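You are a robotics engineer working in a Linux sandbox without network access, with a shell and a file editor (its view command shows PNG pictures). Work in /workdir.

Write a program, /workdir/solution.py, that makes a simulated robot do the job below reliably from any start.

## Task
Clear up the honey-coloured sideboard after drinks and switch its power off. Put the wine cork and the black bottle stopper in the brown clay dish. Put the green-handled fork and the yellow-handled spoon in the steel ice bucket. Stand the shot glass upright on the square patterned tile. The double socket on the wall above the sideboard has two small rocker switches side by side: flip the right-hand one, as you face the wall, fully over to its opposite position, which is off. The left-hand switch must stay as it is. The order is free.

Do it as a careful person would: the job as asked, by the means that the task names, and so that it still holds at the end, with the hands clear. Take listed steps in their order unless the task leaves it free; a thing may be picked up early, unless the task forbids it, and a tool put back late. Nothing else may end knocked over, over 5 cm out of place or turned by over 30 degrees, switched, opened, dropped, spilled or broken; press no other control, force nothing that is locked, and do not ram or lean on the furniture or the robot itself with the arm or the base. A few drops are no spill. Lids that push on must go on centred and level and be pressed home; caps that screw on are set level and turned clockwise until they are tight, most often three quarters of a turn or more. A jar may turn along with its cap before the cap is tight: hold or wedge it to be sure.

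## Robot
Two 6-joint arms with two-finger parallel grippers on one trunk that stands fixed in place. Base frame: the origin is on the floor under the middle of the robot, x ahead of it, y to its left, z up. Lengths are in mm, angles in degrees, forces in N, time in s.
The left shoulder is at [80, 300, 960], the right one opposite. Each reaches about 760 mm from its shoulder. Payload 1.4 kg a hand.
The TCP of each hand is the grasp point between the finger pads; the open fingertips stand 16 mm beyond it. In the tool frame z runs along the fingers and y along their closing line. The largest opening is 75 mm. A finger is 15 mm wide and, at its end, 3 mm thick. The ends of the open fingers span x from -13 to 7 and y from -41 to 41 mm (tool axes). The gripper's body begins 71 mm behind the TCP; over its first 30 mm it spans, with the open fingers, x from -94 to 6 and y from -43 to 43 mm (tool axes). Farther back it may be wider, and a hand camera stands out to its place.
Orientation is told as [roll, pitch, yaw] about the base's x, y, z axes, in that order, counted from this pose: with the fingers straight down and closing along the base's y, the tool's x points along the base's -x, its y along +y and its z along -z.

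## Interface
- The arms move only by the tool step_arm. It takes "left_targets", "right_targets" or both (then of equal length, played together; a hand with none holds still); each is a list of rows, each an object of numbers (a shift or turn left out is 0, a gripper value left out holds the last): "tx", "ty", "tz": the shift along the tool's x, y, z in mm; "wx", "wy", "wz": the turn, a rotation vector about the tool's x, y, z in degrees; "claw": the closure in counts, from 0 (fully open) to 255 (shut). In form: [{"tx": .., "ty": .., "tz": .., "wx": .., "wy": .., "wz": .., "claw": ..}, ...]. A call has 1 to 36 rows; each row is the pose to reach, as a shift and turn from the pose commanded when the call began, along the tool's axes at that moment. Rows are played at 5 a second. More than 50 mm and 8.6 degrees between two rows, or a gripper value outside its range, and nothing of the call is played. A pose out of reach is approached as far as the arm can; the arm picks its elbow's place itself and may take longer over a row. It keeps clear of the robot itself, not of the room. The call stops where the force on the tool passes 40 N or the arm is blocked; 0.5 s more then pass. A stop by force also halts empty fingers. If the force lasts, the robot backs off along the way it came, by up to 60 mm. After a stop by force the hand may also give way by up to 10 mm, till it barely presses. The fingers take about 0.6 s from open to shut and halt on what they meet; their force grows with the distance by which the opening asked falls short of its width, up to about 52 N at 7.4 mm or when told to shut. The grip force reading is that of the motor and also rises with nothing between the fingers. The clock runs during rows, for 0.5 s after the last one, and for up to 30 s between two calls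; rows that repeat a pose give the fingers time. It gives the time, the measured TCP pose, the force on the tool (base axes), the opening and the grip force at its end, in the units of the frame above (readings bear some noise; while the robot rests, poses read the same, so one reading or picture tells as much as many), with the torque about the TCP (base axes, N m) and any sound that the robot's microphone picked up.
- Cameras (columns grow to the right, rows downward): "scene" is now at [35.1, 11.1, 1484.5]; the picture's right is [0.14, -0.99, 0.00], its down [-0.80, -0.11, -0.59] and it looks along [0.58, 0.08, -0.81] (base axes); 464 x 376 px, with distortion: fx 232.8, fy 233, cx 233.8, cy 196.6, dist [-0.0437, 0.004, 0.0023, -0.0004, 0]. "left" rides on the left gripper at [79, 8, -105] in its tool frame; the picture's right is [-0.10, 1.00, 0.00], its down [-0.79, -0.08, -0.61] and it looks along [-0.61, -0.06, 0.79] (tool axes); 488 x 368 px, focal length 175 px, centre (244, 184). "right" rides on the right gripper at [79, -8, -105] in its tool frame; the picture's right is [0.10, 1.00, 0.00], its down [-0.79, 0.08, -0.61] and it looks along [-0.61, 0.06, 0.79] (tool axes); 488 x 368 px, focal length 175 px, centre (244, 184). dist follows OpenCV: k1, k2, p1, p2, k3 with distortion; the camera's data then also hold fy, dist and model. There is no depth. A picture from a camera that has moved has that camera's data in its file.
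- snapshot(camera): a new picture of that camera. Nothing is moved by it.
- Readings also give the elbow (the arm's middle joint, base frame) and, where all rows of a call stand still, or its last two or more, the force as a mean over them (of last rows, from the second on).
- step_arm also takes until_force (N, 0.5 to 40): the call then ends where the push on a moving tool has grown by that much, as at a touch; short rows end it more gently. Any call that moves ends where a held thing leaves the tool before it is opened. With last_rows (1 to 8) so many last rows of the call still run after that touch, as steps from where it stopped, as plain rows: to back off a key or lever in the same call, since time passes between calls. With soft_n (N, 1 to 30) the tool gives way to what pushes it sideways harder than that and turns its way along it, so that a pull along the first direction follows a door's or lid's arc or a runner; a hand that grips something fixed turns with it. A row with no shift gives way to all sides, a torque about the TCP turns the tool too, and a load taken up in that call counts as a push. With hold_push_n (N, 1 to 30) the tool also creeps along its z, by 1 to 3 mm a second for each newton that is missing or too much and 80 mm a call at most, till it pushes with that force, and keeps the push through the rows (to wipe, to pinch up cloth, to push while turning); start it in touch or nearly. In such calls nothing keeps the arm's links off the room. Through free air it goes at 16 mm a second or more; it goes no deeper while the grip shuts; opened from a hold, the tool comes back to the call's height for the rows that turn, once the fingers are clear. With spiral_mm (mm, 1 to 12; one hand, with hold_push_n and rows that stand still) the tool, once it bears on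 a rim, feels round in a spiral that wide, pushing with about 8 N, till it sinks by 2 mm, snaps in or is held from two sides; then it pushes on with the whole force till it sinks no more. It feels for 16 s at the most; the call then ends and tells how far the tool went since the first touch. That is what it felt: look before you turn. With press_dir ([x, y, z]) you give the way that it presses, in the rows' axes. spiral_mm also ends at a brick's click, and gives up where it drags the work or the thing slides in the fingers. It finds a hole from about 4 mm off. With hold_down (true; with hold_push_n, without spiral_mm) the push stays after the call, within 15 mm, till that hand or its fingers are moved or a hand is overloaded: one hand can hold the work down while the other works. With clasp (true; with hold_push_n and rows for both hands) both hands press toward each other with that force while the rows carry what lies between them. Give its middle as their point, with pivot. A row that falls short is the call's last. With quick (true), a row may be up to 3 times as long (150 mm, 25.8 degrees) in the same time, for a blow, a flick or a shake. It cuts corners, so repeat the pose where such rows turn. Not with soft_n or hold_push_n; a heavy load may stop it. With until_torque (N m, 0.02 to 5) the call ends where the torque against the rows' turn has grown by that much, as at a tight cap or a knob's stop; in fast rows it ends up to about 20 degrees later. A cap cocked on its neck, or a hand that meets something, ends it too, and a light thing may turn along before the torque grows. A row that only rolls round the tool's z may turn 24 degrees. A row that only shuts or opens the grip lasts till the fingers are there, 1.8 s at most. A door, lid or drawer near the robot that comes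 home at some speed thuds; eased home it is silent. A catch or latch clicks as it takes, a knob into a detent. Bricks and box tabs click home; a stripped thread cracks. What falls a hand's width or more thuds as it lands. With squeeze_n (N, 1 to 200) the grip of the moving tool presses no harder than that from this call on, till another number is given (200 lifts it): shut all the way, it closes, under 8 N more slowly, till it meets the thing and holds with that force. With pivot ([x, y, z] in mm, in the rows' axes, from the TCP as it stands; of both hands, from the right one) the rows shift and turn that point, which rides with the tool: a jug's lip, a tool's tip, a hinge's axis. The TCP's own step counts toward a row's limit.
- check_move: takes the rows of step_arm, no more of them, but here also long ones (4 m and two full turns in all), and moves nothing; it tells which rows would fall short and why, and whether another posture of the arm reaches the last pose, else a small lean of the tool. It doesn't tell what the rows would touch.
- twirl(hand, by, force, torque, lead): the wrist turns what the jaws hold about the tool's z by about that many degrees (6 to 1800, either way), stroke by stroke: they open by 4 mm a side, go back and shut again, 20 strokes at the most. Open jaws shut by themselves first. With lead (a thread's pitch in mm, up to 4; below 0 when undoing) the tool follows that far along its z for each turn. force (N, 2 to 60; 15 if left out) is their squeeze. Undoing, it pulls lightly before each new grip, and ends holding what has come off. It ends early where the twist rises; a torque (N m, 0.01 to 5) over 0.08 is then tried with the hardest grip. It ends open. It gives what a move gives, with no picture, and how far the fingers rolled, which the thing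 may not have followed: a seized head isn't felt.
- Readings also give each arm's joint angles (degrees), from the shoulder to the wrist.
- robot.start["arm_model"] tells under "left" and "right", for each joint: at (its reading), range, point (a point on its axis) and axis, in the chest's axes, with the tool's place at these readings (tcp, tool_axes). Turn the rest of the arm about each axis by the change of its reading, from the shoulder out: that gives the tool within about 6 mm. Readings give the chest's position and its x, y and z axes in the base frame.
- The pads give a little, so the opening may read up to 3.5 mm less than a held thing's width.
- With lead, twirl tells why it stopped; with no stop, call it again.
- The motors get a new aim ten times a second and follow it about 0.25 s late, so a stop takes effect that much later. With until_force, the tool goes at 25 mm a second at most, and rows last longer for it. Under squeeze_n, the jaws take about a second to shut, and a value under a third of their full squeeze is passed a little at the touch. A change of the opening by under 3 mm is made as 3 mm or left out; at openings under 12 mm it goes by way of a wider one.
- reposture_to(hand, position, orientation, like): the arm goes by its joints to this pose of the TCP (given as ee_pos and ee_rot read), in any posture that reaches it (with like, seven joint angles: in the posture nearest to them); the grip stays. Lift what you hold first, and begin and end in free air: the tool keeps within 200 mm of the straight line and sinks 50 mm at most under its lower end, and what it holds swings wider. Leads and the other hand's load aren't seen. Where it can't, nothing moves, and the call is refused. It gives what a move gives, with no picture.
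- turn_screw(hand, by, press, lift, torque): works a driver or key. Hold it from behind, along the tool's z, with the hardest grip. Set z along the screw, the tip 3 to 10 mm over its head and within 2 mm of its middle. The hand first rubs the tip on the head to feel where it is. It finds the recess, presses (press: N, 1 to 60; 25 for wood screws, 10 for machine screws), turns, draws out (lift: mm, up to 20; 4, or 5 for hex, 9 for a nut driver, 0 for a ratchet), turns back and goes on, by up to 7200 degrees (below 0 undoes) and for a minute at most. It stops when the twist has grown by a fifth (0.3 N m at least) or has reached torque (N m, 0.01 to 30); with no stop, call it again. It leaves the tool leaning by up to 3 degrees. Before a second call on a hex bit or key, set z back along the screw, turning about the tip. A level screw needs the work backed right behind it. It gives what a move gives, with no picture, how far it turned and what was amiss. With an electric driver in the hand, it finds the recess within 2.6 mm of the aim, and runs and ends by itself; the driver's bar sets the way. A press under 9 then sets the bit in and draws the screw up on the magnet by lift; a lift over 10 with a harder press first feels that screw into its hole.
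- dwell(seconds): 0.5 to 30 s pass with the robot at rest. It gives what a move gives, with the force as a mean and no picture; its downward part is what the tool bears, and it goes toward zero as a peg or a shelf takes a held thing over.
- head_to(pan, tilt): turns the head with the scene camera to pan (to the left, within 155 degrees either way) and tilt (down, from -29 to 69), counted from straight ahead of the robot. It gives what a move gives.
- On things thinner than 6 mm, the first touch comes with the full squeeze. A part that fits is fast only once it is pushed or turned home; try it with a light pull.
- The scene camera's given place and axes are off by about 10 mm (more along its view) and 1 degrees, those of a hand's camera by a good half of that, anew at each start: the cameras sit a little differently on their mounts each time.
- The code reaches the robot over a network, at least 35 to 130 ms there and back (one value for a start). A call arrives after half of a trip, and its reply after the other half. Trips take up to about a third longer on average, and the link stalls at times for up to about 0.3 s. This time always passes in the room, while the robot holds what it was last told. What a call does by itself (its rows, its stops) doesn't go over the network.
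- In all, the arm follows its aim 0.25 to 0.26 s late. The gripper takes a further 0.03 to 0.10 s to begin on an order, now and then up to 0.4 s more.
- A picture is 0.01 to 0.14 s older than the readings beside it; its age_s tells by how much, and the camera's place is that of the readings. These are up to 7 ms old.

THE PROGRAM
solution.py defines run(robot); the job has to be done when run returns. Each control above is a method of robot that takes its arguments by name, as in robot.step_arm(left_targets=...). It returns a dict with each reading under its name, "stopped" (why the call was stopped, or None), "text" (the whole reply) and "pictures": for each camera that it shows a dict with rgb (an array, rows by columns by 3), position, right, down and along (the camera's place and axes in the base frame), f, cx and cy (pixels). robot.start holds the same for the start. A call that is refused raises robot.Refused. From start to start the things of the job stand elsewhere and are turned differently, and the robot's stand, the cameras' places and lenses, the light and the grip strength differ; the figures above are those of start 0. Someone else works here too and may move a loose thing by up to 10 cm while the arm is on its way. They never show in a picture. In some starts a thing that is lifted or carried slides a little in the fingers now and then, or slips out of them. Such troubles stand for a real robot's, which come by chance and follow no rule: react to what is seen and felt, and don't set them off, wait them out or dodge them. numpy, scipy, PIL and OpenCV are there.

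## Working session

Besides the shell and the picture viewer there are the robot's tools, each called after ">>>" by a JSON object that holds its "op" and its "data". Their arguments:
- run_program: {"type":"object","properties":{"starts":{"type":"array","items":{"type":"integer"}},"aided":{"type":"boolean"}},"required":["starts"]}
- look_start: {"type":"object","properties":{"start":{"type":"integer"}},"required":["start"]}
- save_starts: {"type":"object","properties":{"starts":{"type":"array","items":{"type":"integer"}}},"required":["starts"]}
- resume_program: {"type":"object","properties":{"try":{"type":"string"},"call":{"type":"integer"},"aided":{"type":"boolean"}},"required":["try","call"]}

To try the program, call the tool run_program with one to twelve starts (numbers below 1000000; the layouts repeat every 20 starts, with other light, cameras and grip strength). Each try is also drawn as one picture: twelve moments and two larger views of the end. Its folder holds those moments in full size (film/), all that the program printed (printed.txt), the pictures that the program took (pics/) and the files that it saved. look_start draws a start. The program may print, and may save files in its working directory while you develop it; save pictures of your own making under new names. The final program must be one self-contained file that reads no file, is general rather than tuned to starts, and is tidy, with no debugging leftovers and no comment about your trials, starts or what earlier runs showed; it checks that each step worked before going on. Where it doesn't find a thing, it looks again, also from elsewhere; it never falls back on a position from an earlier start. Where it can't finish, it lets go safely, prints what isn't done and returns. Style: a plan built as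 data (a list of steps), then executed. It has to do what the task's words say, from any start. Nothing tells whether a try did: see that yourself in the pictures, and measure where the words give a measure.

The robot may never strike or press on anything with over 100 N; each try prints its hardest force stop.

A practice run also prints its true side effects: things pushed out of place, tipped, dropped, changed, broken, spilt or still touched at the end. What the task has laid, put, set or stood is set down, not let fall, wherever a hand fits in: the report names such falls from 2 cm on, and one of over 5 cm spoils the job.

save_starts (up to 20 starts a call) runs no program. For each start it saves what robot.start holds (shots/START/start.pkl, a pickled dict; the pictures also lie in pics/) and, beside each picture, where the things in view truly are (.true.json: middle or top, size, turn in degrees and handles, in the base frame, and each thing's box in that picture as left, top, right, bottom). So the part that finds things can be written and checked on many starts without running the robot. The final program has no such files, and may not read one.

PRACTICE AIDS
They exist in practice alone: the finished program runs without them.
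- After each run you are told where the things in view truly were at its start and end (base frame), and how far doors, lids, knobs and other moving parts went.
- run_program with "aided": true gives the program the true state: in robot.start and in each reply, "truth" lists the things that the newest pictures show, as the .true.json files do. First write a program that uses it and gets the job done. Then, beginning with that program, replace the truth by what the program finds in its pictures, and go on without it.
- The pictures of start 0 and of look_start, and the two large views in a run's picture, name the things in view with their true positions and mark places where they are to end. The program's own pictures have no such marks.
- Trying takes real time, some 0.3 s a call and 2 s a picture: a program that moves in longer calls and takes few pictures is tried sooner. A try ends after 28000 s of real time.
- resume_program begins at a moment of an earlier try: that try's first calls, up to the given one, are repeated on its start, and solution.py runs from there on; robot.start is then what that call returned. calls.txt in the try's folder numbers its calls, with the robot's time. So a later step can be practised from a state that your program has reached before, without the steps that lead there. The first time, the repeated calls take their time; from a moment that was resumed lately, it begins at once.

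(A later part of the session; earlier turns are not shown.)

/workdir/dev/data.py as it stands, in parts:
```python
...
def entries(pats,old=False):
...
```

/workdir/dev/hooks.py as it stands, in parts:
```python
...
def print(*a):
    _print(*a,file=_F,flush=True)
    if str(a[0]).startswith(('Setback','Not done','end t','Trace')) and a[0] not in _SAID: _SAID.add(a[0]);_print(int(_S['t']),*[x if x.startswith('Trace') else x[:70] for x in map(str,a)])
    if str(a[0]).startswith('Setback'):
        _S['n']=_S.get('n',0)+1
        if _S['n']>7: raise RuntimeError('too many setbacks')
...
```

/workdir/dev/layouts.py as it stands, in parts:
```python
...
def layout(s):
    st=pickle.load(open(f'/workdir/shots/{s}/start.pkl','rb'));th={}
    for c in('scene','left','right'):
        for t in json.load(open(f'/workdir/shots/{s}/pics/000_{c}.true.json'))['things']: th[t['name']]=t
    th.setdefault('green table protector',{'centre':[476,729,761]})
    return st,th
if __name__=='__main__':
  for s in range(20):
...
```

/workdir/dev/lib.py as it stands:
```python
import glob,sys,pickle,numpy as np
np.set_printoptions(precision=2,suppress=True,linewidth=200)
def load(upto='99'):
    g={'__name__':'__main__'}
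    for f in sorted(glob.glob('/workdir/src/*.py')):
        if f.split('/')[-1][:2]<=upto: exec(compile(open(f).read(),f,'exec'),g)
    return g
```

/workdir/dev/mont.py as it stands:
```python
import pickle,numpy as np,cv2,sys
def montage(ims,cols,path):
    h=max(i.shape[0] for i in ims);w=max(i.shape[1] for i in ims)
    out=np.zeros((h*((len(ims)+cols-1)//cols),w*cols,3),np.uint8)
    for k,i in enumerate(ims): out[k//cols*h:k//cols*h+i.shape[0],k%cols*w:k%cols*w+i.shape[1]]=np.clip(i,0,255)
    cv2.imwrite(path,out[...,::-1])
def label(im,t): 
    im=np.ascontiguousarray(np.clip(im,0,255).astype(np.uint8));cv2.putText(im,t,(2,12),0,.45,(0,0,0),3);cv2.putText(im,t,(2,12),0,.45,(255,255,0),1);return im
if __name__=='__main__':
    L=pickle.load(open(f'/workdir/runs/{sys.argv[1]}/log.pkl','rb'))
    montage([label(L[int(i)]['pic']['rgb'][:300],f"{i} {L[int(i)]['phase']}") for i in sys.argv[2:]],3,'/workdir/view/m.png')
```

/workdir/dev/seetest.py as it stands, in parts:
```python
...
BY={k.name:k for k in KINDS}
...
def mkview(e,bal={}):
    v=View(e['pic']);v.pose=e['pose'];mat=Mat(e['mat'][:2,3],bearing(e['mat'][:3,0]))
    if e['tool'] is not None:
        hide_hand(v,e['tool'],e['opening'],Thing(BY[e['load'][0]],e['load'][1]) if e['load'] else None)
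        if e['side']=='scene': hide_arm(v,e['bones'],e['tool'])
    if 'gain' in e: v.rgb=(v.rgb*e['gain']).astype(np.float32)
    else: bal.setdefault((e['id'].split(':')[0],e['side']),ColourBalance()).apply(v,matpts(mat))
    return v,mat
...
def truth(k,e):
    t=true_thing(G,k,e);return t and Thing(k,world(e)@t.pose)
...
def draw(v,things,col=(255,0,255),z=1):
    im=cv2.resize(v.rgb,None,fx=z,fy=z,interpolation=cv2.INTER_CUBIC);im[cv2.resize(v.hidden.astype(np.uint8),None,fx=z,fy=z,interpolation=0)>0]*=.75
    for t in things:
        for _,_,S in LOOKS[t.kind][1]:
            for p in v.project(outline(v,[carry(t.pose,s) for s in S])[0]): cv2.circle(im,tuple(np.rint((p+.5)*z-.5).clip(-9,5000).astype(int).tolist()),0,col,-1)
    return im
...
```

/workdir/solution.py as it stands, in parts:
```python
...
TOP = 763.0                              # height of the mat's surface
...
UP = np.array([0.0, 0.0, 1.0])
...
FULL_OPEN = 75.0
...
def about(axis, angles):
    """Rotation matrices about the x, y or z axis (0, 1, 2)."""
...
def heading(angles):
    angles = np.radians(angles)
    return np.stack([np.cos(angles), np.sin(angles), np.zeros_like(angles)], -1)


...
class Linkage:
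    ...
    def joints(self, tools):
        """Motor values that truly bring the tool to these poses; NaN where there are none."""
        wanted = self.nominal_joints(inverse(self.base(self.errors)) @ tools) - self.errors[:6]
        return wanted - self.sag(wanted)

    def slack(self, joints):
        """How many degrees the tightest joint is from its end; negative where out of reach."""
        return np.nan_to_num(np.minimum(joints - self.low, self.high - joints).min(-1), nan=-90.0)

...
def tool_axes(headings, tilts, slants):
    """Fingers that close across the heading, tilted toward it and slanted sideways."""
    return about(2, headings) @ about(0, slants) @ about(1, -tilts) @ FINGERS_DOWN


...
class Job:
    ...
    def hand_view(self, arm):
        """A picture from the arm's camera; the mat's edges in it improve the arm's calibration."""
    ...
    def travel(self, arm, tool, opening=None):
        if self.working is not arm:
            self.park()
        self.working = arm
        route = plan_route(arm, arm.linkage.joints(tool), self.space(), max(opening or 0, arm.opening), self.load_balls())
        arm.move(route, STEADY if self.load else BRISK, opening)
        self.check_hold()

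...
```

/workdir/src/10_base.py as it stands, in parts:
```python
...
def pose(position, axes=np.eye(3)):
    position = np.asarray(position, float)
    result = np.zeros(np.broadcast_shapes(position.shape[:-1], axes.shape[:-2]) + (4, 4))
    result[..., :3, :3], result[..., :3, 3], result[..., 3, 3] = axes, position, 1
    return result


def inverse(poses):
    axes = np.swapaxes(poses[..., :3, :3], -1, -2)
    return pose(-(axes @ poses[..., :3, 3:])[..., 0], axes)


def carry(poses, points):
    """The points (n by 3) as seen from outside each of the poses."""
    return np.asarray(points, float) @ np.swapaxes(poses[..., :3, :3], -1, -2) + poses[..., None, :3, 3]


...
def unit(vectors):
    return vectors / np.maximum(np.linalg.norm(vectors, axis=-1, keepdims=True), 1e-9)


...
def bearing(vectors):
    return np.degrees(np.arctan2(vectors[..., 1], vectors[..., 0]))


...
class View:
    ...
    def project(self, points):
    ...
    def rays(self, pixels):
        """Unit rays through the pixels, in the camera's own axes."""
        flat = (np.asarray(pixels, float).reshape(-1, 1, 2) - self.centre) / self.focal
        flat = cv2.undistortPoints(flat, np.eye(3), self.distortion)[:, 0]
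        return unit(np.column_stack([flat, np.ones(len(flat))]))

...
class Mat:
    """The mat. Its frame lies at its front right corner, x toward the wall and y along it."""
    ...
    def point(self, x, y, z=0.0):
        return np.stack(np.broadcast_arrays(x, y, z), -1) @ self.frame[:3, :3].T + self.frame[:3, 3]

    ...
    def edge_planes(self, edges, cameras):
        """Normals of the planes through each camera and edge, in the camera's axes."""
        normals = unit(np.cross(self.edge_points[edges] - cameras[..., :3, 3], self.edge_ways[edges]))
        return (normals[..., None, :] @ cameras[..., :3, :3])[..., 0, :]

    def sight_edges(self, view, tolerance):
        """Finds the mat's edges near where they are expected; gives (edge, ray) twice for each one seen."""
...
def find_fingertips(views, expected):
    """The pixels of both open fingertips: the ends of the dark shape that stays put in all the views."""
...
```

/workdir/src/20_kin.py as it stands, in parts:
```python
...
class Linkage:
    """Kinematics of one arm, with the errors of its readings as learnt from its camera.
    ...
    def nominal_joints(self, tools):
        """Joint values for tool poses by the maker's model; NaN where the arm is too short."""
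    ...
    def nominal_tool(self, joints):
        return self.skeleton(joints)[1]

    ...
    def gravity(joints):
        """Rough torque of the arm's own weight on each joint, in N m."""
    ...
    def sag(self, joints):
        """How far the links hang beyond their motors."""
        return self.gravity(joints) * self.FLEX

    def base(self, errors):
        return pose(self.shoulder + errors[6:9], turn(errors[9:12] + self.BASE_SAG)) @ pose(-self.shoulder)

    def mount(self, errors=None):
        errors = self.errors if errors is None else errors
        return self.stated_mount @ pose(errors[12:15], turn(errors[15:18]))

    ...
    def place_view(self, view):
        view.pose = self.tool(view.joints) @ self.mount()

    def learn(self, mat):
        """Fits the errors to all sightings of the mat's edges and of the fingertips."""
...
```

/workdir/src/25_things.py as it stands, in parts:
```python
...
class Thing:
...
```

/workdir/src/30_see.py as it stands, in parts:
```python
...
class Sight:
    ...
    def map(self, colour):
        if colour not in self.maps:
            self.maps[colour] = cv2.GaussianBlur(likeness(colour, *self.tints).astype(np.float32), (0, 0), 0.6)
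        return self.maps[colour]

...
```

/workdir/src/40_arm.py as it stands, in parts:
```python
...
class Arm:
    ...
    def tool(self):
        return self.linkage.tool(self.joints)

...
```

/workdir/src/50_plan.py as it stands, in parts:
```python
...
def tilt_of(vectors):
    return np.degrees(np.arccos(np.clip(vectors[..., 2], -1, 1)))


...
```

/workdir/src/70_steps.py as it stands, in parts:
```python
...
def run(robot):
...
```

View /workdir/view/m.png

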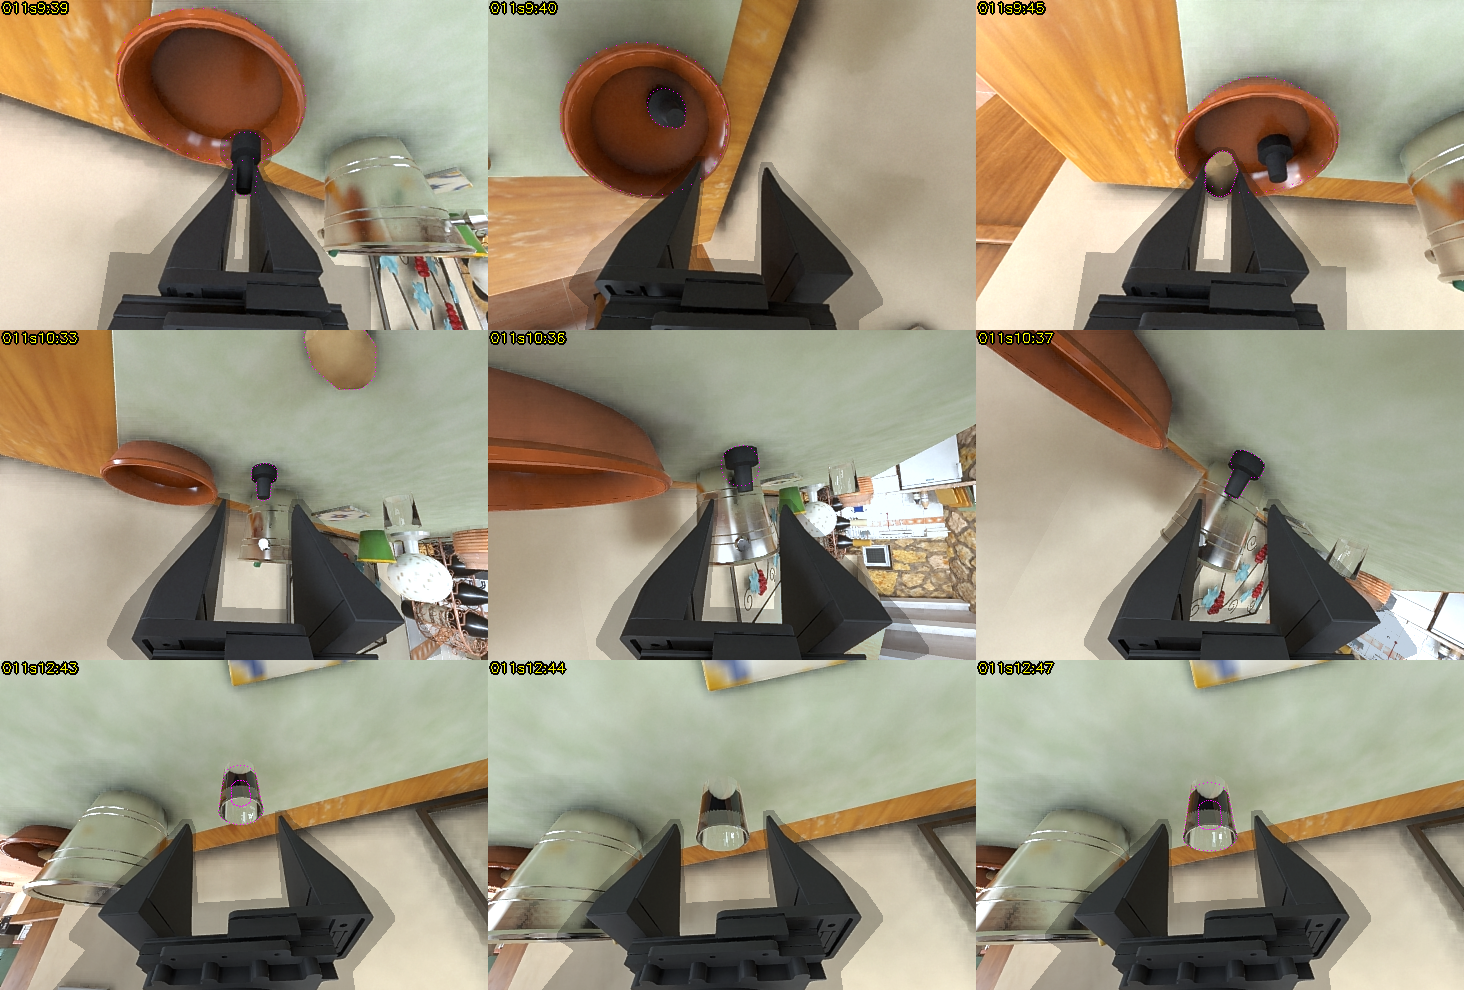

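```bash
cd /workdir/dev && export OMP_NUM_THREADS=1 OPENBLAS_NUM_THREADS=1; cat data.py | head -40; cat > t16.py <<'E'
from seetest import *
# hand-view errors vs reach, and glass scores
for e in entries(sys.argv[1:]):
    if e['side']=='scene' or not e.get('seen') and 'shot glass' not in e.get('followed',[]): continue
    v,mat=mkview(e);o=[]
    for k,p in e.get('seen',{}).items():
        tr=truth(BY[k],e)
        if tr is None: continue
        d=(p-tr.pose)[:3,3]
        if np.linalg.norm(d[:2])>7:
            w=v.eye-tr.position;o.append(f'{k[-4:]} {d[:2].round()} el {np.degrees(np.arcsin(unit(w)[2])):.0f} d {np.linalg.norm(w):.0f}')
    if o: print(e['id'],e['side'],'reach',int(np.hypot(e['tool'][0,3]-60,abs(e['tool'][1,3])-300 if (e['side']=='left')==(e['tool'][1,3]>0) else abs(e['tool'][1,3])+300)),'tilt',int(tilt_of(-e['tool'][:3,2])),*o)
E
python3 t16.py '010*' '011*'
```

```text
from lib import *
from mont import *
import glob,os,types
TN={'wine cork':'wine cork','bottle stopper':'bottle stopper','fork':'tapas fork','spoon':'coffee spoon','shot glass':'shot glass','clay dish':'clay cazuela','ice bucket':'ice bucket','tile':'tile coaster'}
def entries(pats,old=False):
    for p in pats:
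        for f in sorted(glob.glob(f'/workdir/runs/{p}/log.pkl')):
            L=pickle.load(open(f,'rb'))
            if isinstance(L,dict): continue
            for i,e in enumerate(L):
                e['id']=f.split('/')[-2].replace('_start','s')+f':{i}';yield e
    if old:
        for i,(r,s,pic,T,th,M,o) in enumerate(pickle.load(open('/workdir/dev/views1.pkl','rb'))):
            m=th['green table protector']['centre'];F=np.eye(4);F[:3,3]=[m[0]-174,m[1]-595,763]
            yield dict(id=f'o{r}:{i}',side=s,pic=pic,pose=T,truth=th,shown=set(th),mat=F,tool=T@np.linalg.inv(M),opening=o,load=None,calibrated=True,phase='cal',bones=None)
def true_thing(G,k,e):
    t=e['truth'].get(TN[k.name])
    if t is None: return None
    tilt=k.tilts[0]
    if t['tilt']>45 and len(k.tilts)>1: tilt=k.tilts[1]
    return G['Thing'](k,k.resting(np.r_[t['centre'][:2],t['foot_top_z'][0]],G['about'](2,t['yaw'])@G['about'](1,tilt)))
def rectified(G,v,centre,half,n=150):
    "crop around centre, turned so that world-up is up"
    z=G['unit'](centre-v.eye);x=G['unit'](np.cross(z,[0,0,1.]));y=np.cross(z,x);g=np.linspace(-half,half,n)
    P=centre+g[None,:,None]*x+g[:,None,None]*y;px=v.project(P)
    im=cv2.remap(v.rgb,px[...,0].astype(np.float32),px[...,1].astype(np.float32),cv2.INTER_CUBIC)
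    def proj(Q):
        d=Q-v.eye;d=d*(np.linalg.norm(centre-v.eye)/(d@z))[...,None]+v.eye-centre
        return (np.stack([d@x,d@y],-1)/half+1)*(n-1)/2
    return im,proj,np.degrees(np.arcsin(-z[2]))
010s6:36 right reach 474 tilt 15 poon [-10.  -3.] el 50 d 207
010s6:38 right reach 470 tilt 15 poon [53. 14.] el 50 d 211
010s6:39 right reach 492 tilt 22 poon [51. 13.] el 42 d 164
010s6:40 right reach 470 tilt 19 poon [-25.  46.] el 88 d 174
010s6:45 right reach 599 tilt 29 poon [-24.  41.] el 38 d 309
010s6:50 right reach 597 tilt 29 poon [-25.  44.] el 33 d 334
010s6:63 right reach 438 tilt 15 poon [-27.  47.] el 81 d 202
010s6:64 right reach 442 tilt 14 poon [-25.  46.] el 75 d 166
010s7:22 left reach 572 tilt 29 poon [-0. 14.] el 62 d 321
011s10:36 right reach 650 tilt 53 pper [  8. -12.] el 11 d 179
011s10:41 right reach 710 tilt 52 dish [10.  2.] el 38 d 135
011s10:42 right reach 691 tilt 39 dish [13.  1.] el 73 d 233 pper [13.  0.] el 64 d 219
011s10:46 right reach 705 tilt 47 dish [10. -1.] el 36 d 159
011s10:47 right reach 687 tilt 39 dish [ 9. -1.] el 62 d 206 pper [ 9. -1.] el 51 d 201 cork [10.  2.] el 67 d 179
011s9:22 right reach 635 tilt 40 cket [6. 6.] el 75 d 292 poon [6. 6.] el 61 d 316
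011s9:39 right reach 587 tilt 29 dish [15.  5.] el 54 d 169
011s9:40 right reach 625 tilt 30 dish [16.  5.] el 70 d 210 pper [18.  2.] el 73 d 179
011s9:45 right reach 574 tilt 22 dish [20.  8.] el 51 d 176
011s9:50 right reach 555 tilt 22 dish [14.  4.] el 45 d 188
011s9:51 right reach 594 tilt 29 pper [12.  2.] el 72 d 164 cork [12.  1.] el 73 d 173
```

```bash
cd /workdir/dev && export OMP_NUM_THREADS=1 OPENBLAS_NUM_THREADS=1; cat > she.py <<'E'
# she.py cols run:idx,idx ... -> view/m.png with believed mat edges (magenta) and sighted rays (red)
from seetest import *
ims=[]
for a in sys.argv[2:]:
    r,ii=a.split(':');E=list(entries([r.replace('s','_start')]))
    for i in map(int,ii.split(',')):
        e=E[i];v,mat=mkview(e);im=draw(v,[Thing(BY[k],p) for k,p in e.get('seen',{}).items()])
        P=np.r_[mat.point(0,np.arange(0,1190,6.)),mat.point(348,np.arange(0,1190,6.)),mat.point(np.arange(0,348,6.),0)]
        P=P[(P-v.eye)@v.pose[:3,2]>20]
        for p in v.project(P): cv2.circle(im,tuple(np.rint(p).clip(-9,5000).astype(int).tolist()),1,(0,0,255),-1)
        S=mat.sight_edges(v,1.5)
        for ed,ray in S: cv2.circle(im,tuple(np.rint(v.project(v.eye+100*v.pose[:3,:3]@ray)).astype(int).tolist()),4,(255,0,0),1)
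        print(e['id'],[ed for ed,_ in S],[(ed,np.degrees(mat.edge_planes(ed,v.pose)@r).round(1)) for ed,r in mat.sight_edges(v,6)])
        ims.append(label(im[:300],e['id']))
montage(ims,int(sys.argv[1]),'/workdir/view/m.png')
E
python3 she.py 3 011s9:39,40,45,46 011s10:42 010s6:38; grep " cal " ../runs/011_start{9,10}/debug.txt
```

```text
011s9:39 [] [(1, np.float64(2.2)), (1, np.float64(2.6))]
011s9:40 [2, 2] [(1, np.float64(4.3)), (1, np.float64(4.1)), (2, np.float64(-0.2)), (2, np.float64(-0.1))]
011s9:45 [] [(1, np.float64(2.8)), (1, np.float64(3.3)), (2, np.float64(-1.5)), (2, np.float64(-1.6))]
011s9:46 [1, 1, 2, 2] [(1, np.float64(0.1)), (1, np.float64(0.1)), (2, np.float64(-0.1)), (2, np.float64(0.1))]
011s10:42 [2, 2] [(0, np.float64(1.7)), (0, np.float64(1.9)), (1, np.float64(1.7)), (1, np.float64(2.0)), (2, np.float64(-0.1)), (2, np.float64(-0.2))]
010s6:38 [0, 0, 1, 1] [(0, np.float64(0.1)), (0, np.float64(0.1)), (1, np.float64(0.0)), (1, np.float64(-0.0))]
../runs/011_start9/debug.txt:42 cal left 44 tips True [ -1.5  -0.4   1.4 -34.4   3.   -0.3   1.2   2.8  -1.8] res [0.3 1.4 2.9]
../runs/011_start9/debug.txt:78 cal right 42 tips True [ 6.3  1.8  0.9 17.8 -2.1 -3.3  1.4  0.1 11.2] res [0.4 1.8 3.1]
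../runs/011_start10/debug.txt:41 cal left 44 tips True [  2.5  -0.4   1.2  43.5 -22.5  -0.2  -3.    3.9   2.5] res [0.4 1.3 2.4]
../runs/011_start10/debug.txt:76 cal right 44 tips True [  5.7  -1.2  -1.3  62.6 -17.1  -2.7 -10.9  -7.1  14.1] res [0.6 1.4 3. ]
```

View /workdir/view/m.png

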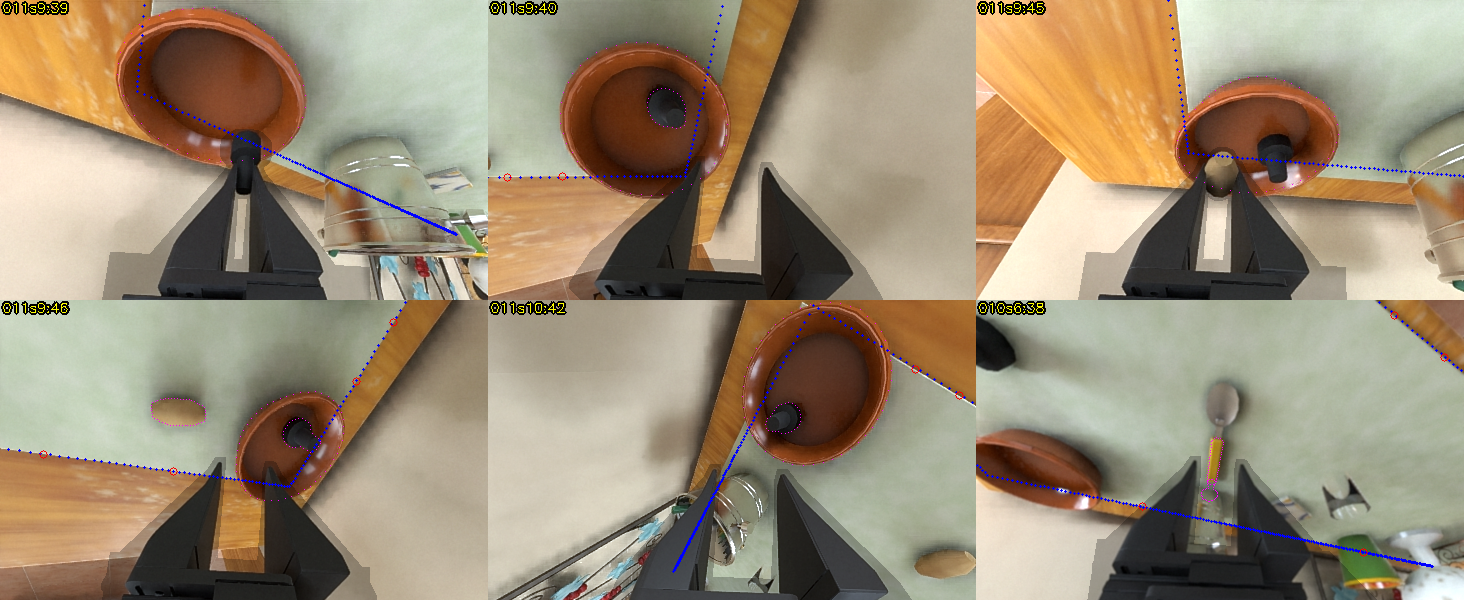

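```bash
cd /workdir/dev && export OMP_NUM_THREADS=1 OPENBLAS_NUM_THREADS=1; cat layouts.py; cat > t17.py <<'E'
from seetest import *
from layouts import layout
def data(run,side):
    s=int(run.split('start')[1]);st,th=layout(s);L=Linkage(st,side);D=[]
    for e in entries([run]):
        if e['side']!=side: continue
        v,mat=mkview(e);j=L.nominal_joints(v.stated@inverse(L.stated_mount))
        S=mat.sight_edges(v,6)
        D.append((e['id'],j,S,[np.degrees(mat.edge_planes(ed,v.pose)@r) for ed,r in S],e['load'] and e['load'][0][-4:]))
    return L,mat,D
if __name__=='__main__':
    L,mat,D=data(sys.argv[1],sys.argv[2])
    for i,j,S,r,ld in D: print(i,j.round(),'hand',round(180-j[1:4].sum()),ld or '',*[f'{S[k][0]}:{(r[k]+r[k+1])/2:.1f}' for k in range(0,len(S),2)])
E
python3 t17.py 011_start9 right; python3 t17.py 011_start10 right
```

```text
from lib import *
import json
NAMES={'wine cork':'CORK','bottle stopper':'STOPPER','tapas fork':'FORK','coffee spoon':'SPOON','shot glass':'GLASS','clay cazuela':'DISH','ice bucket':'BUCKET','tile coaster':'TILE'}
def layout(s):
    st=pickle.load(open(f'/workdir/shots/{s}/start.pkl','rb'));th={}
    for c in('scene','left','right'):
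        for t in json.load(open(f'/workdir/shots/{s}/pics/000_{c}.true.json'))['things']: th[t['name']]=t
    th.setdefault('green table protector',{'centre':[476,729,761]})
    return st,th
if __name__=='__main__':
  for s in range(20):
    st,th=layout(s);m=th['green table protector']['centre']
    print(s,'corner',int(m[0]-174),int(m[1]-595),'|',' '.join(f"{v[:4]}({th[n]['centre'][0]:.0f},{th[n]['centre'][1]:.0f}"+(f",{th[n]['yaw']:.0f})" if v in('CORK','FORK','SPOON') else ')') if n in th else v+'?' for n,v in NAMES.items()),'SW',[int(x) for x in th['fourth socket switch']['centre'][:2]] if 'fourth socket switch' in th else '?')
011s9:13 [42. 20. 70. 85.  1.  1.] hand 5  0:5.1 1:-3.1 2:-1.8
011s9:14 [14. 11. 88. 61.  3. 83.] hand 20  0:5.8 1:-4.5 2:2.4
011s9:15 [ 45.   7.  89.  48. -17.  46.] hand 36  2:-0.5
011s9:16 [32. 10. 93. 31.  0.  0.] hand 45  0:4.3 1:-3.9 2:2.6
011s9:17 [ 19.   7.  89.  48.  19. -46.] hand 36  0:4.7 1:-5.0
011s9:18 [ 49.  12.  87.  61.  -1. -83.] hand 21  0:4.8
011s9:19 [ 15.  27.  66.  88.  18. -35.] hand -2  0:5.4 1:4.7 2:1.5
011s9:20 [ 48.  23.  71.  61. -17.  26.] hand 25  0:5.6 1:-3.5 2:-0.6
011s9:22 [ 40.  49.  35.  48.  -7. -85.] hand 47  0:0.5 1:0.8
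011s9:37 [22. 18. 99. 25.  2. -6.] hand 37  0:0.0 1:-0.1 2:-0.1
011s9:38 [23. 26. 98. 20.  1. -6.] hand 37  1:0.0 2:-0.1
011s9:39 [ 14.  56.  38.  50.   6. -13.] hand 36 pper 1:2.4
011s9:40 [ 8. 56. 36. 50.  1. 84.] hand 37  1:4.2 2:-0.1
011s9:42 [ 18.  26.  88.  44. -19.  47.] hand 22  1:-0.4 2:0.1
011s9:43 [14. 22. 95. 35. -8. 13.] hand 28  1:0.1 2:0.5
011s9:44 [13. 29. 94. 28. -7. 12.] hand 29  1:-0.1 2:0.3
011s9:45 [11. 62. 29. 60. -6. 10.] hand 30 cork 1:3.0 2:-1.6
011s9:46 [ 9. 34. 77. 42.  1. 81.] hand 27  1:0.1 2:-0.0
011s9:48 [19. 26. 90. 35. -4.  4.] hand 29  1:-0.3 2:-0.3
011s9:49 [19. 32. 89. 29. -4.  4.] hand 30  1:-0.0 2:0.1
011s9:50 [ 11.  56.  40.  55.   5. -17.] hand 29 cork 1:1.9 2:-0.9
011s9:51 [ 4. 49. 53. 42.  1. 83.] hand 36  2:-0.0
011s9:58 [ -1.  24.  98. -51.  -1.  -1.] hand 109 
011s9:59 [ -1.  29.  91. -49.  -1.  -0.] hand 110 
011s9:60 [ -1.  34.  83. -46.  -1.  -0.] hand 109 
011s9:61 [ -0.  34.  80. -43.  -1.  -1.] hand 109 
011s9:62 [ -1.  34.  81. -43.  -1.  -1.] hand 109 
011s10:13 [45. 19. 71. 85.  0.  1.] hand 4  0:-2.8 1:-5.2
011s10:14 [17. 12. 87. 61.  3. 83.] hand 20  0:-1.5 1:-4.0
011s10:15 [ 47.   7.  90.  48. -17.  46.] hand 36  0:-1.9 1:5.2
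011s10:16 [34. 10. 93. 32.  0.  0.] hand 45  1:4.4
011s10:17 [ 21.   7.  89.  48.  18. -45.] hand 36  1:3.8
011s10:18 [ 52.  11.  87.  61.  -1. -83.] hand 21 
011s10:19 [ 18.  27.  66.  88.  18. -35.] hand -2  0:-2.5 1:4.0
011s10:20 [ 51.  23.  71.  61. -17.  26.] hand 25  0:-0.1 1:3.5
011s10:33 [33. 39. 72. 26. -0.  4.] hand 44  1:-0.3 2:-0.2
011s10:34 [35. 48. 54. 33. -1.  5.] hand 44  1:-0.1 2:-0.2
011s10:35 [31. 46. 72.  4. 12. -7.] hand 58  1:0.1
011s10:36 [ 24.  56.  55.  17.  34. -11.] hand 52  1:-0.0
011s10:37 [ 38.  47.  77.  -6.  -7. -22.] hand 62  1:0.0
011s10:39 [32. 48. 60. 21. 11. -8.] hand 51  0:0.1 1:-0.2
011s10:40 [32. 54. 62.  5. 11. -6.] hand 59  1:0.1
011s10:41 [23. 61. 39. 21.  7. -2.] hand 59 pper 1:0.1
011s10:42 [ 31.  57.  34.  43.  -5. -80.] hand 46  0:1.8 1:1.8 2:-0.2
011s10:44 [ 24.  37.  76.  46.  36. -63.] hand 21  0:-0.0 1:0.3 2:0.1
011s10:45 [ 27.  42.  75.  39.  35. -59.] hand 24  0:0.1 1:0.1 2:0.0
011s10:46 [ 22.  64.  34.  28.  -3. -14.] hand 54 cork
011s10:47 [ 28.  57.  43.  33.  -6. -80.] hand 46  0:1.2 2:0.0
011s10:54 [ -1.  31.  84. -43.   3.   3.] hand 109 
011s10:55 [ -3.  39.  73. -42.   4.   3.] hand 109 
011s10:56 [ -3.  45.  64. -38.   5.   2.] hand 109 
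011s10:57 [ -2.  46.  60. -35.   4.   3.] hand 109 
011s10:58 [ -3.  45.  62. -36.   4.   3.] hand 109 
```

```bash
cd /workdir/dev && export OMP_NUM_THREADS=1 OPENBLAS_NUM_THREADS=1; cat > t18.py <<'E'
from t17 import *
def data2(run,side):
    "views with sightings found iteratively"
    s=int(run.split('start')[1]);st,th=layout(s);L=Linkage(st,side);V=[]
    for e in entries([run]):
        if e['side']!=side or e['phase']=='switch': continue
        v,mat=mkview(e);v.joints=L.nominal_joints(v.stated@inverse(L.stated_mount));v.id=e['id'];v.cal=e['calibrated'];v.e=e;V.append(v)
    C=[v for v in V if not v.cal]
    tips=find_fingertips(C,C[0].project(carry(C[0].e['tool'],L.SIGHTED_TIPS)));L.tips=C[0].rays(tips)
    for tol in(9,2):
        L.sightings=[]
        for v in C: L.place_view(v);L.sightings+=[(v.joints,*x) for x in mat.sight_edges(v,tol)]
        L.learn(mat)
    rows=[]
    for v in V:
        L.place_view(v);rows+=[(v.joints,*x,v.cal,int(v.id.split(':')[1])) for x in mat.sight_edges(v,5 if v.cal else 2)]
    return L,mat,[np.array(c) for c in zip(*rows)]
if __name__=='__main__':
    R={}
    for d in sorted(glob.glob('/workdir/runs/01[01]_start*')):
        for side in('left','right'):
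            L,mat,rows=data2(d.split('/')[-1],side);R[d.split('/')[-1],side]=(L.errors,L.tips,mat.frame,rows)
            J,Ed,Ra,cal,idx=rows;res=np.degrees(np.sum(mat.edge_planes(Ed,L.tool(J)@L.mount())*Ra,1))
            print(d.split('/')[-1],side,L.errors[:9].round(1),'min elbow',J[:,2].min().round(),'max res',np.abs(res[cal]).max().round(1) if cal.any() else '')
    pickle.dump(R,open('cal.pkl','wb'))
E
python3 t18.py
```

```text
010_start1 left [-0.1 -0.3  0.1 -0.5  1.5 -3.2 -2.5  6.4  1.2] min elbow 40.0 max res 0.6
010_start1 right [-0.1  0.   0.  -0.7  2.2 -1.8 -4.9  3.6  2.3] min elbow 27.0 max res 1.1
010_start17 left [-0.  -0.   0.2  3.4 -1.5  0.5 22.9 13.7 -0.5] min elbow 43.0 max res 1.4
010_start17 right [-0.  -0.1  0.2  0.8 -1.5 -0.4  5.3 12.6  0.5] min elbow 36.0 max res 1.3
010_start3 left [ -0.1  -0.2   0.1   0.4   0.3  -6.  -13.9  18.2   0.2] min elbow 26.0 max res 2.7
010_start3 right [ 0.1  0.   0.2  3.5 -1.3 -0.7 -3.2 13.1  0.3] min elbow 28.0 max res 0.9
010_start6 left [-0.1 -0.1 -0.1 -2.1 -0.2  0.9  9.1  0.6  2.1] min elbow 28.0 max res 4.9
010_start6 right [-0.1 -0.   0.1  1.9  0.4 -0.7 22.8 -2.7 -0.1] min elbow 35.0 max res 1.1
010_start7 left [-0.  -0.1  0.  -1.4  0.4  0.3  6.3 -3.8  1.4] min elbow 28.0 max res 0.4
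010_start7 right [-0.  -0.2 -0.1 -3.6  1.  -2.9 -5.9 -0.1  2. ] min elbow 66.0 max res 
010_start8 left [ -0.1  -0.3   0.   -2.2   1.9  -0.3 -13.2  -7.    0.5] min elbow 27.0 max res 4.0
010_start8 right [ 0.  -0.2  0.1  0.5 -1.3  0.7 -5.6 -2.8  0.1] min elbow 31.0 max res 1.4
011_start0 left [ -0.   -0.2   0.1   2.6   2.2  -0.3   0.6 -10.9   0.7] min elbow 33.0 max res 0.9
011_start0 right [ -0.   -0.   -0.   -1.6   2.4  -1.6 -12.5 -10.9   2. ] min elbow 37.0 max res 0.9
011_start10 left [  0.1  -0.2   0.2   2.7  -0.5   1.2  44.6 -22.5  -0.7] min elbow 26.0 max res 4.8
011_start10 right [  0.1   0.1   0.3   6.1  -1.3  -1.2  64.8 -16.9  -2.2] min elbow 34.0 max res 2.0
011_start11 left [-0.1 -0.1  0.1  3.5 -0.1  0.5 16.7 27.2 -0.9] min elbow 26.0 max res 4.5
011_start11 right [-0.  -0.   0.2  2.6 -0.5 -1.3  7.7 25.7  1.1] min elbow 39.0 max res 0.9
011_start12 left [  0.1  -0.1  -0.2  -4.7  -0.6   2.  -42.1  15.6   2.4] min elbow 49.0 max res 4.1
011_start12 right [ 0.2  0.1  0.1  1.9 -1.  -0.2 -3.8 16.   1.7] min elbow 36.0 max res 0.9
011_start4 left [ 0.1 -0.2  0.1  1.9 -0.5  4.7  2.3  3.8 -0.3] min elbow 30.0 max res 0.8
011_start4 right [ 0.1 -0.1  0.2  0.7 -0.9  3.8  3.8  3.2  0.5] min elbow 30.0 max res 2.6
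011_start9 left [  0.2  -0.3  -0.   -1.2  -0.4   1.5 -33.7   3.2  -0.2] min elbow 31.0 max res 0.5
011_start9 right [ 0.2  0.1  0.3  6.6  1.7  1.  19.6 -1.3 -2.2] min elbow 29.0 max res 4.6
```

```bash
cd /workdir/dev && export OMP_NUM_THREADS=1 OPENBLAS_NUM_THREADS=1; cat > t19.py <<'E'
from t17 import *
R=pickle.load(open('cal.pkl','rb'))
def fit(key,spread,extra=None,ne=0,es=1,only=None,show=False):
    s=int(key[0].split('start')[1]);L=Linkage(layout(s)[0],key[1]);err,tips,F,(J,Ed,Ra,cal,idx)=R[key];mat=Mat(F[:2,3],bearing(F[:3,0]))
    use=np.ones(len(J),bool) if only is None else ~cal
    def res(x):
        e=x[:18]*spread;M=L.mount(e);p=x[18:]*es
        T=extra(L,J,e,p) if extra else L.tool(J,e)
        return np.sum(mat.edge_planes(Ed,T@M)*Ra,1)/.002,(unit(carry(inverse(M),L.SIGHTED_TIPS))-tips).ravel()/.001
    x=np.r_[err/spread,np.zeros(ne)]
    for soft in(30,6,1.5,1.5):
        w=use/np.sqrt(1+(res(x)[0]/soft)**2)
        x=least_squares(lambda x:np.r_[res(x)[0]*w,res(x)[1],x],x,max_nfev=6).x
    r=np.degrees(res(x)[0]*.002)
    if show: print([(i,Ed[idx==i][k],r[idx==i][k].round(1)) for i in np.unique(idx) for k in range(0,(idx==i).sum(),2) if abs(r[idx==i][k])>.25])
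    return x[:18]*spread,x[18:]*es,r,cal
S0=Linkage.SPREAD.copy();S1=S0.copy();S1[:3]=[.3,3,3];S1[8]=15;S1[10]=2
def flex(L,J,e,p): return L.base(e)@L.nominal_tool(J+e[:6]+L.gravity(J)*(L.FLEX+np.r_[0,p,0,0]))
def gain(L,J,e,p): return L.base(e)@L.nominal_tool(J+e[:6]+L.sag(J)+np.r_[0,p,0,0]*(J-[0,20,85,60,0,0])/60)
def links(L,J,e,p):
    M=copy.copy(L);M.upper+=p[0];M.fore+=p[1];M.link+=p[2];return M.tool(J,e)
if __name__=='__main__':
  np.set_printoptions(legacy='1.25')
  for key in [('011_start9','right'),('011_start10','right'),('011_start12','left'),('010_start17','left')]:
    print(key)
    for n,a in dict(base=(S0,),zeros=(S1,),flex=(S0,flex,3,.5),gain=(S0,gain,3,2),links=(S0,links,3,15)).items():
        e,p,r,cal=fit(key,*a);print('  ',n,e[:12].round(1),p,'res',np.percentile(np.abs(r),[50,90,100]))
E
python3 t19.py
```

```text
('011_start9', 'right')
   base [ 0.1  0.2 -0.3  6.9  1.8  0.6 16.8 -0.5 -4.2  0.3  0.2  0.9] [] res [0.13 1.04 4.08]
   zeros [ 0.1  5.2 -4.6  7.7  1.7  0.9  6.6 -2.3 13.2  0.6  0.2  0.8] [] res [0.26 0.61 2.01]
   flex [ 0.1 -0.6 -1.   6.1  1.8  0.7 15.1  1.4  2.   0.2 -0.1  0.8] [0.19 0.2  0.13] res [0.19 0.76 2.  ]
   gain [ 0.1  0.   0.   6.6  1.3  0.3 14.8  4.9 -2.   0.4  0.5  0.6] [-1.37 -2.7  -1.53] res [0.14 0.5  0.89]
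   links [ 0.1  0.8 -1.1  6.4  1.6  0.5 22.7  7.1 -1.  -0.1  0.8  0.6] [-13.47 -10.51  -9.06] res [0.18 0.66 1.08]
('011_start10', 'right')
   base [ -0.    0.3  -0.    6.   -1.1  -1.7  60.8 -15.4  -0.5   0.1   0.4  -0.1] [] res [0.12 0.55 1.66]
   zeros [ -0.   -0.   -1.2   7.1  -1.1  -1.7  60.3 -16.7  -2.8  -0.1   0.9  -0. ] [] res [0.14 0.57 1.45]
   flex [ -0.    0.4   0.1   6.6  -1.1  -1.7  60.  -15.8  -2.3   0.    0.5  -0.1] [-0.01 -0.16  0.24] res [0.12 0.55 1.67]
   gain [  0.    0.1   0.2   6.   -1.3  -1.3  63.2 -15.2  -4.6   0.    0.1   0.2] [-1.36 -1.75 -0.69] res [0.14 0.41 0.94]
   links [  0.   -0.2  -0.5   6.7  -1.6  -1.4  66.8 -10.   -5.2  -0.2   0.1   0.2] [-12.91  -3.36  -4.91] res [0.1  0.36 0.7 ]
('011_start12', 'left')
   base [  0.1  -0.1  -0.1  -4.8  -0.5   2.1 -41.8  16.5   2.9  -0.1   0.1   1. ] [] res [0.05 0.17 4.16]
   zeros [  0.1  -0.1  -0.3  -4.7  -0.5   2.2 -41.6  17.3   3.4  -0.    0.3   1. ] [] res [0.05 0.16 4.2 ]
   flex [  0.1   0.    0.   -4.3  -0.5   2.1 -41.7  16.8   1.2  -0.    0.2   1. ] [-0.   -0.13  0.1 ] res [0.06 0.16 4.27]
   gain [  0.1  -0.1  -0.1  -4.7  -0.5   2.1 -41.5  16.6   2.9  -0.    0.2   1. ] [0.12 0.14 0.13] res [0.05 0.17 4.19]
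   links [  0.1  -0.1  -0.2  -4.6  -0.5   2.1 -41.8  17.3   4.5  -0.1   0.1   0.9] [-1.72  0.84  0.84] res [0.05 0.15 4.17]
('010_start17', 'left')
   base [-0.  -0.3  0.2  3.7 -1.6  0.5 24.  11.8 -2.2  0.2  0.2 -0.3] [] res [0.06 0.21 1.36]
   zeros [-0.  -0.8  0.5  3.6 -1.5  0.6 24.6 11.7 -2.9  0.2  0.4 -0.3] [] res [0.07 0.18 1.32]
   flex [-0.   0.1  0.2  3.6 -1.6  0.6 23.1 11.7 -1.4  0.2  0.3 -0.2] [-0.03 -0.01  0.13] res [0.07 0.18 1.32]
   gain [-0.  -0.1  0.   3.7 -1.6  0.6 22.9 11.7 -1.8  0.2  0.2 -0.2] [-0.23 -0.08 -0.28] res [0.07 0.19 1.35]
   links [-0.  -0.2  0.2  3.6 -1.6  0.5 24.1 11.2 -2.3  0.2  0.2 -0.3] [-1.92  0.5  -2.4 ] res [0.07 0.22 1.41]
```

```bash
cd /workdir/dev && export OMP_NUM_THREADS=1 OPENBLAS_NUM_THREADS=1; cat > t20.py <<'E'
from t19 import *
np.set_printoptions(legacy='1.25')
key=('011_start9','right')
st,th=layout(9);print(th['green table protector']['centre'],R[key][2][:3,3], bearing(R[key][2][:3,0]))
L=Linkage(st,'right');print(L.shoulder,L.offset,L.upper,L.fore,L.link,L.wrist_in_tool,st['right_ee_pos'],st['right_joint angles'])
for s in (9,10,0,12,4):
  for side in('left','right'):
    st,th=layout(s);L=Linkage(st,side);print(s,side,L.shoulder,L.offset.round(1),L.upper.round(1),L.fore.round(1),L.link.round(1),L.wrist_in_tool,st[side+'_ee_pos'],st[side+'_ee_rot'],st[side+'_joint angles'])
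for n,a in dict(base=(S0,),zeros=(S1,),gain=(S0,gain,3,2)).items():
    e,p,r,cal=fit(key,*a,show=True)
E
python3 t20.py
```

```text
[526.0, 355.0, 761.0] [ 339.31 -228.97  763.  ] 1.765380045629232
[  59.9 -300.   960.2] 20.000249998437525 264.03950462004735 252.21722780175028 74.02318782374705 [ -44.08   -0.05 -166.25] [397.1, -301.5, 882.8] [-0.3, 26.9, 0.0, 93.6, 59.5, 89.8, -0.3]
9 left [ 59.9 300.  960.2] 20.0 264.0 252.3 74.0 [ -43.99   -0.02 -166.31] [396.4, 300.7, 884.0] [-0.4, 0.1, 0.0] [-0.3, 26.8, 0.0, 93.4, 60.0, 89.6, -0.3]
9 right [  59.9 -300.   960.2] 20.0 264.0 252.2 74.0 [ -44.08   -0.05 -166.25] [397.1, -301.5, 882.8] [0.2, 0.0, 0.0] [-0.3, 26.9, 0.0, 93.6, 59.5, 89.8, -0.3]
10 left [ 60.1 299.9 960. ] 20.0 264.0 252.2 74.1 [ -44.03   -0.03 -166.28] [398.2, 302.0, 884.5] [0.3, -0.4, -0.2] [-0.2, 26.7, 0.0, 93.3, 59.6, 90.3, -0.3]
10 right [  60.1 -300.1  960. ] 20.0 264.0 252.2 74.1 [ -44.02   -0.01 -166.26] [396.9, -303.4, 883.3] [-0.6, -0.1, -0.1] [-0.3, 26.7, 0.0, 93.6, 59.5, 90.6, -0.2]
0 left [ 60.1 300.  960.1] 20.0 264.0 252.2 74.0 [ -43.95   -0.   -166.34] [398.3, 300.3, 885.4] [0.4, -0.3, -0.5] [0.2, 26.7, 0.0, 93.2, 59.8, 90.4, -0.3]
0 right [  60.1 -300.   960.1] 20.0 264.0 252.2 73.9 [ -43.99    0.03 -166.33] [395.8, -302.8, 884.2] [-0.4, 0.2, 0.0] [-0.3, 26.8, 0.0, 93.4, 60.0, 90.4, -0.3]
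12 left [ 60.  299.9 959.8] 20.0 264.0 252.3 74.0 [ -44.      0.06 -166.35] [395.8, 299.8, 894.1] [0.4, 0.3, -0.5] [0.3, 26.2, 0.0, 91.9, 62.1, 90.4, -0.2]
12 right [  60.  -300.1  959.8] 20.0 263.9 252.3 74.0 [ -43.95   -0.   -166.29] [398.0, -297.7, 884.5] [0.4, -0.3, 0.5] [0.3, 26.8, 0.0, 93.3, 59.6, 89.6, -0.2]
4 left [ 59.9 300.  960. ] 20.0 264.0 252.2 74.0 [ -43.94   -0.03 -166.36] [397.3, 299.7, 884.7] [0.5, -0.1, -0.6] [0.3, 26.7, 0.0, 93.3, 59.9, 90.5, -0.3]
4 right [  59.9 -300.   960. ] 20.0 264.0 252.2 74.1 [ -43.92    0.06 -166.26] [397.1, -301.3, 884.3] [0.3, -0.1, -0.1] [-0.3, 26.8, 0.0, 93.4, 59.8, 89.7, -0.3]
[(13, 0, -0.3), (13, 2, -0.3), (19, 1, 0.3), (22, 1, 0.6), (37, 2, -0.4), (39, 1, 2.1), (40, 1, 4.1), (42, 1, -1.0), (43, 2, 0.6), (44, 2, 1.1), (45, 1, 2.5), (45, 2, -0.4), (49, 2, 0.5), (50, 1, 1.8), (50, 2, -0.3)]
[(13, 0, -0.3), (13, 1, -0.4), (13, 2, -0.5), (14, 1, 0.5), (14, 2, 0.4), (15, 1, 0.4), (16, 0, 0.3), (17, 1, 0.6), (18, 0, -0.6), (37, 2, -0.8), (38, 2, -0.5), (39, 1, 0.5), (40, 1, 2.0), (40, 2, -0.6), (42, 1, -1.1), (43, 2, 0.4), (44, 2, 0.5), (45, 1, 0.7), (45, 2, -0.5), (46, 1, -0.3), (48, 2, -0.5), (50, 1, 0.4)]
[(13, 2, -0.7), (16, 0, 0.3), (22, 0, 0.3), (22, 1, -0.8), (37, 2, -0.5), (40, 1, 0.5), (42, 1, -0.8), (43, 2, 0.3), (44, 2, 0.4), (46, 1, -0.9), (48, 1, -0.3), (48, 2, -0.3), (49, 2, 0.5)]
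```

```bash
cd /workdir && cat > dev/exp_reach.py <<'E'

class Sweep:
    def is_done(s,job): return hasattr(job,'swept')
    def carry_out(s,job):
        job.swept=True
        for arm in job.arms:
            L=arm.linkage;middle=bearing(job.mat.point(250,60 if arm.side=='right' else 250)-L.shoulder)
            arm.calibrated=False
            for roll,reaches in((85,(400,470,530,580,620,650)),(0,(650,600,540,470,400))):
                for reach in reaches:
                    t=pose(L.shoulder*[1,1,0]+reach*heading(middle)+(TOP+170)*UP,tool_axes(middle,40,0)@about(2,roll))
                    if L.slack(L.joints(t))>1:
                        job.travel(arm,t,FULL_OPEN);job.hand_view(arm);LOG[-1]['calibrated']=True;LOG[-1]['ja']=arm.reply[arm.side+'_joint angles']
            arm.calibrated=True
PLAN=PLAN[:3]+[Sweep()]
E
cat src/*.py dev/hooks.py dev/exp_reach.py > solution.py
```

```text
(no output)
```

>>> {"op": "run_program", "data": {"starts": [9], "aided": true}}

```text
start 9: the program ran to its end; ended at 142 s after 85 calls; force stops 0; side effects: none; picture: runs/012_start9/film.png
truly, at the start (base frame, mm): wine cork middle [500.0, -220.0, 774.0], turned 0.0 degrees; clay cazuela middle [640.0, -180.0, 780.0], turned 0.0 degrees; bottle stopper middle [500.0, -130.0, 783.0], turned 0.0 degrees; tapas fork middle [460.0, -40.0, 767.0], turned 90.0 degrees; ice bucket middle [620.0, 20.0, 822.0], turned 0.0 degrees; coffee spoon middle [480.0, 50.0, 767.0], turned 90.0 degrees; shot glass middle [480.0, 140.0, 791.0], turned 0.0 degrees; tile coaster middle [600.0, 190.0, 767.0], turned 0.0 degrees; green table protector middle [526.0, 355.0, 761.0], turned 0.0 degrees; bar drawer middle [508.0, 280.0, 623.0], slid to 0.0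 (shut 0.0, open 291.0); red painted cup middle [645.0, 480.0, 813.0], turned 0.0 degrees; picnic drawer middle [508.0, -130.0, 623.0], slid to 0.0 (shut 0.0, open 291.0); citronella candle middle [428.0, 625.0, 816.0], turned 0.0 degrees; ceramic globe lantern middle [575.0, 585.0, 868.0], turned 0.0 degrees
truly, at the end (base frame, mm): wine cork middle [500.0, -220.0, 774.0], turned 0.0 degrees; clay cazuela middle [640.0, -180.0, 780.0], turned 0.0 degrees; bottle stopper middle [500.0, -130.0, 783.0], turned 0.0 degrees; tapas fork middle [460.0, -40.0, 767.0], turned 90.0 degrees; ice bucket middle [620.0, 20.0, 822.0], turned 0.0 degrees; coffee spoon middle [480.0, 50.0, 767.0], turned 90.0 degrees; shot glass middle [480.0, 140.0, 791.0], turned 0.0 degrees; tile coaster middle [600.0, 190.0, 767.0], turned 0.0 degrees; third socket switch middle [779.0, -285.0, 1067.0], turned to -7.0 degrees (shut -7.0, open 7.0); citronella candle middle [428.0, 625.0, 816.0], turned 0.0 degrees
truly, parts that move: bar drawer slides from 0 (shut) to 291 (open) mm: 0 at the start, 0 to 0 on the way, 0 at the end; picnic drawer slides from 0 (shut) to 291 (open) mm: 0 at the start, 0 to 0 on the way, 0 at the end; third socket switch turns from -7 (shut) to 7 (open) degrees: -7 at the start, -7 to -7 on the way, -7 at the end; fourth socket switch turns from -7 (shut) to 7 (open) degrees: 7 at the start, 7 to 7 on the way, 7 at the end
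142 end t 142.2 cpu 17
```

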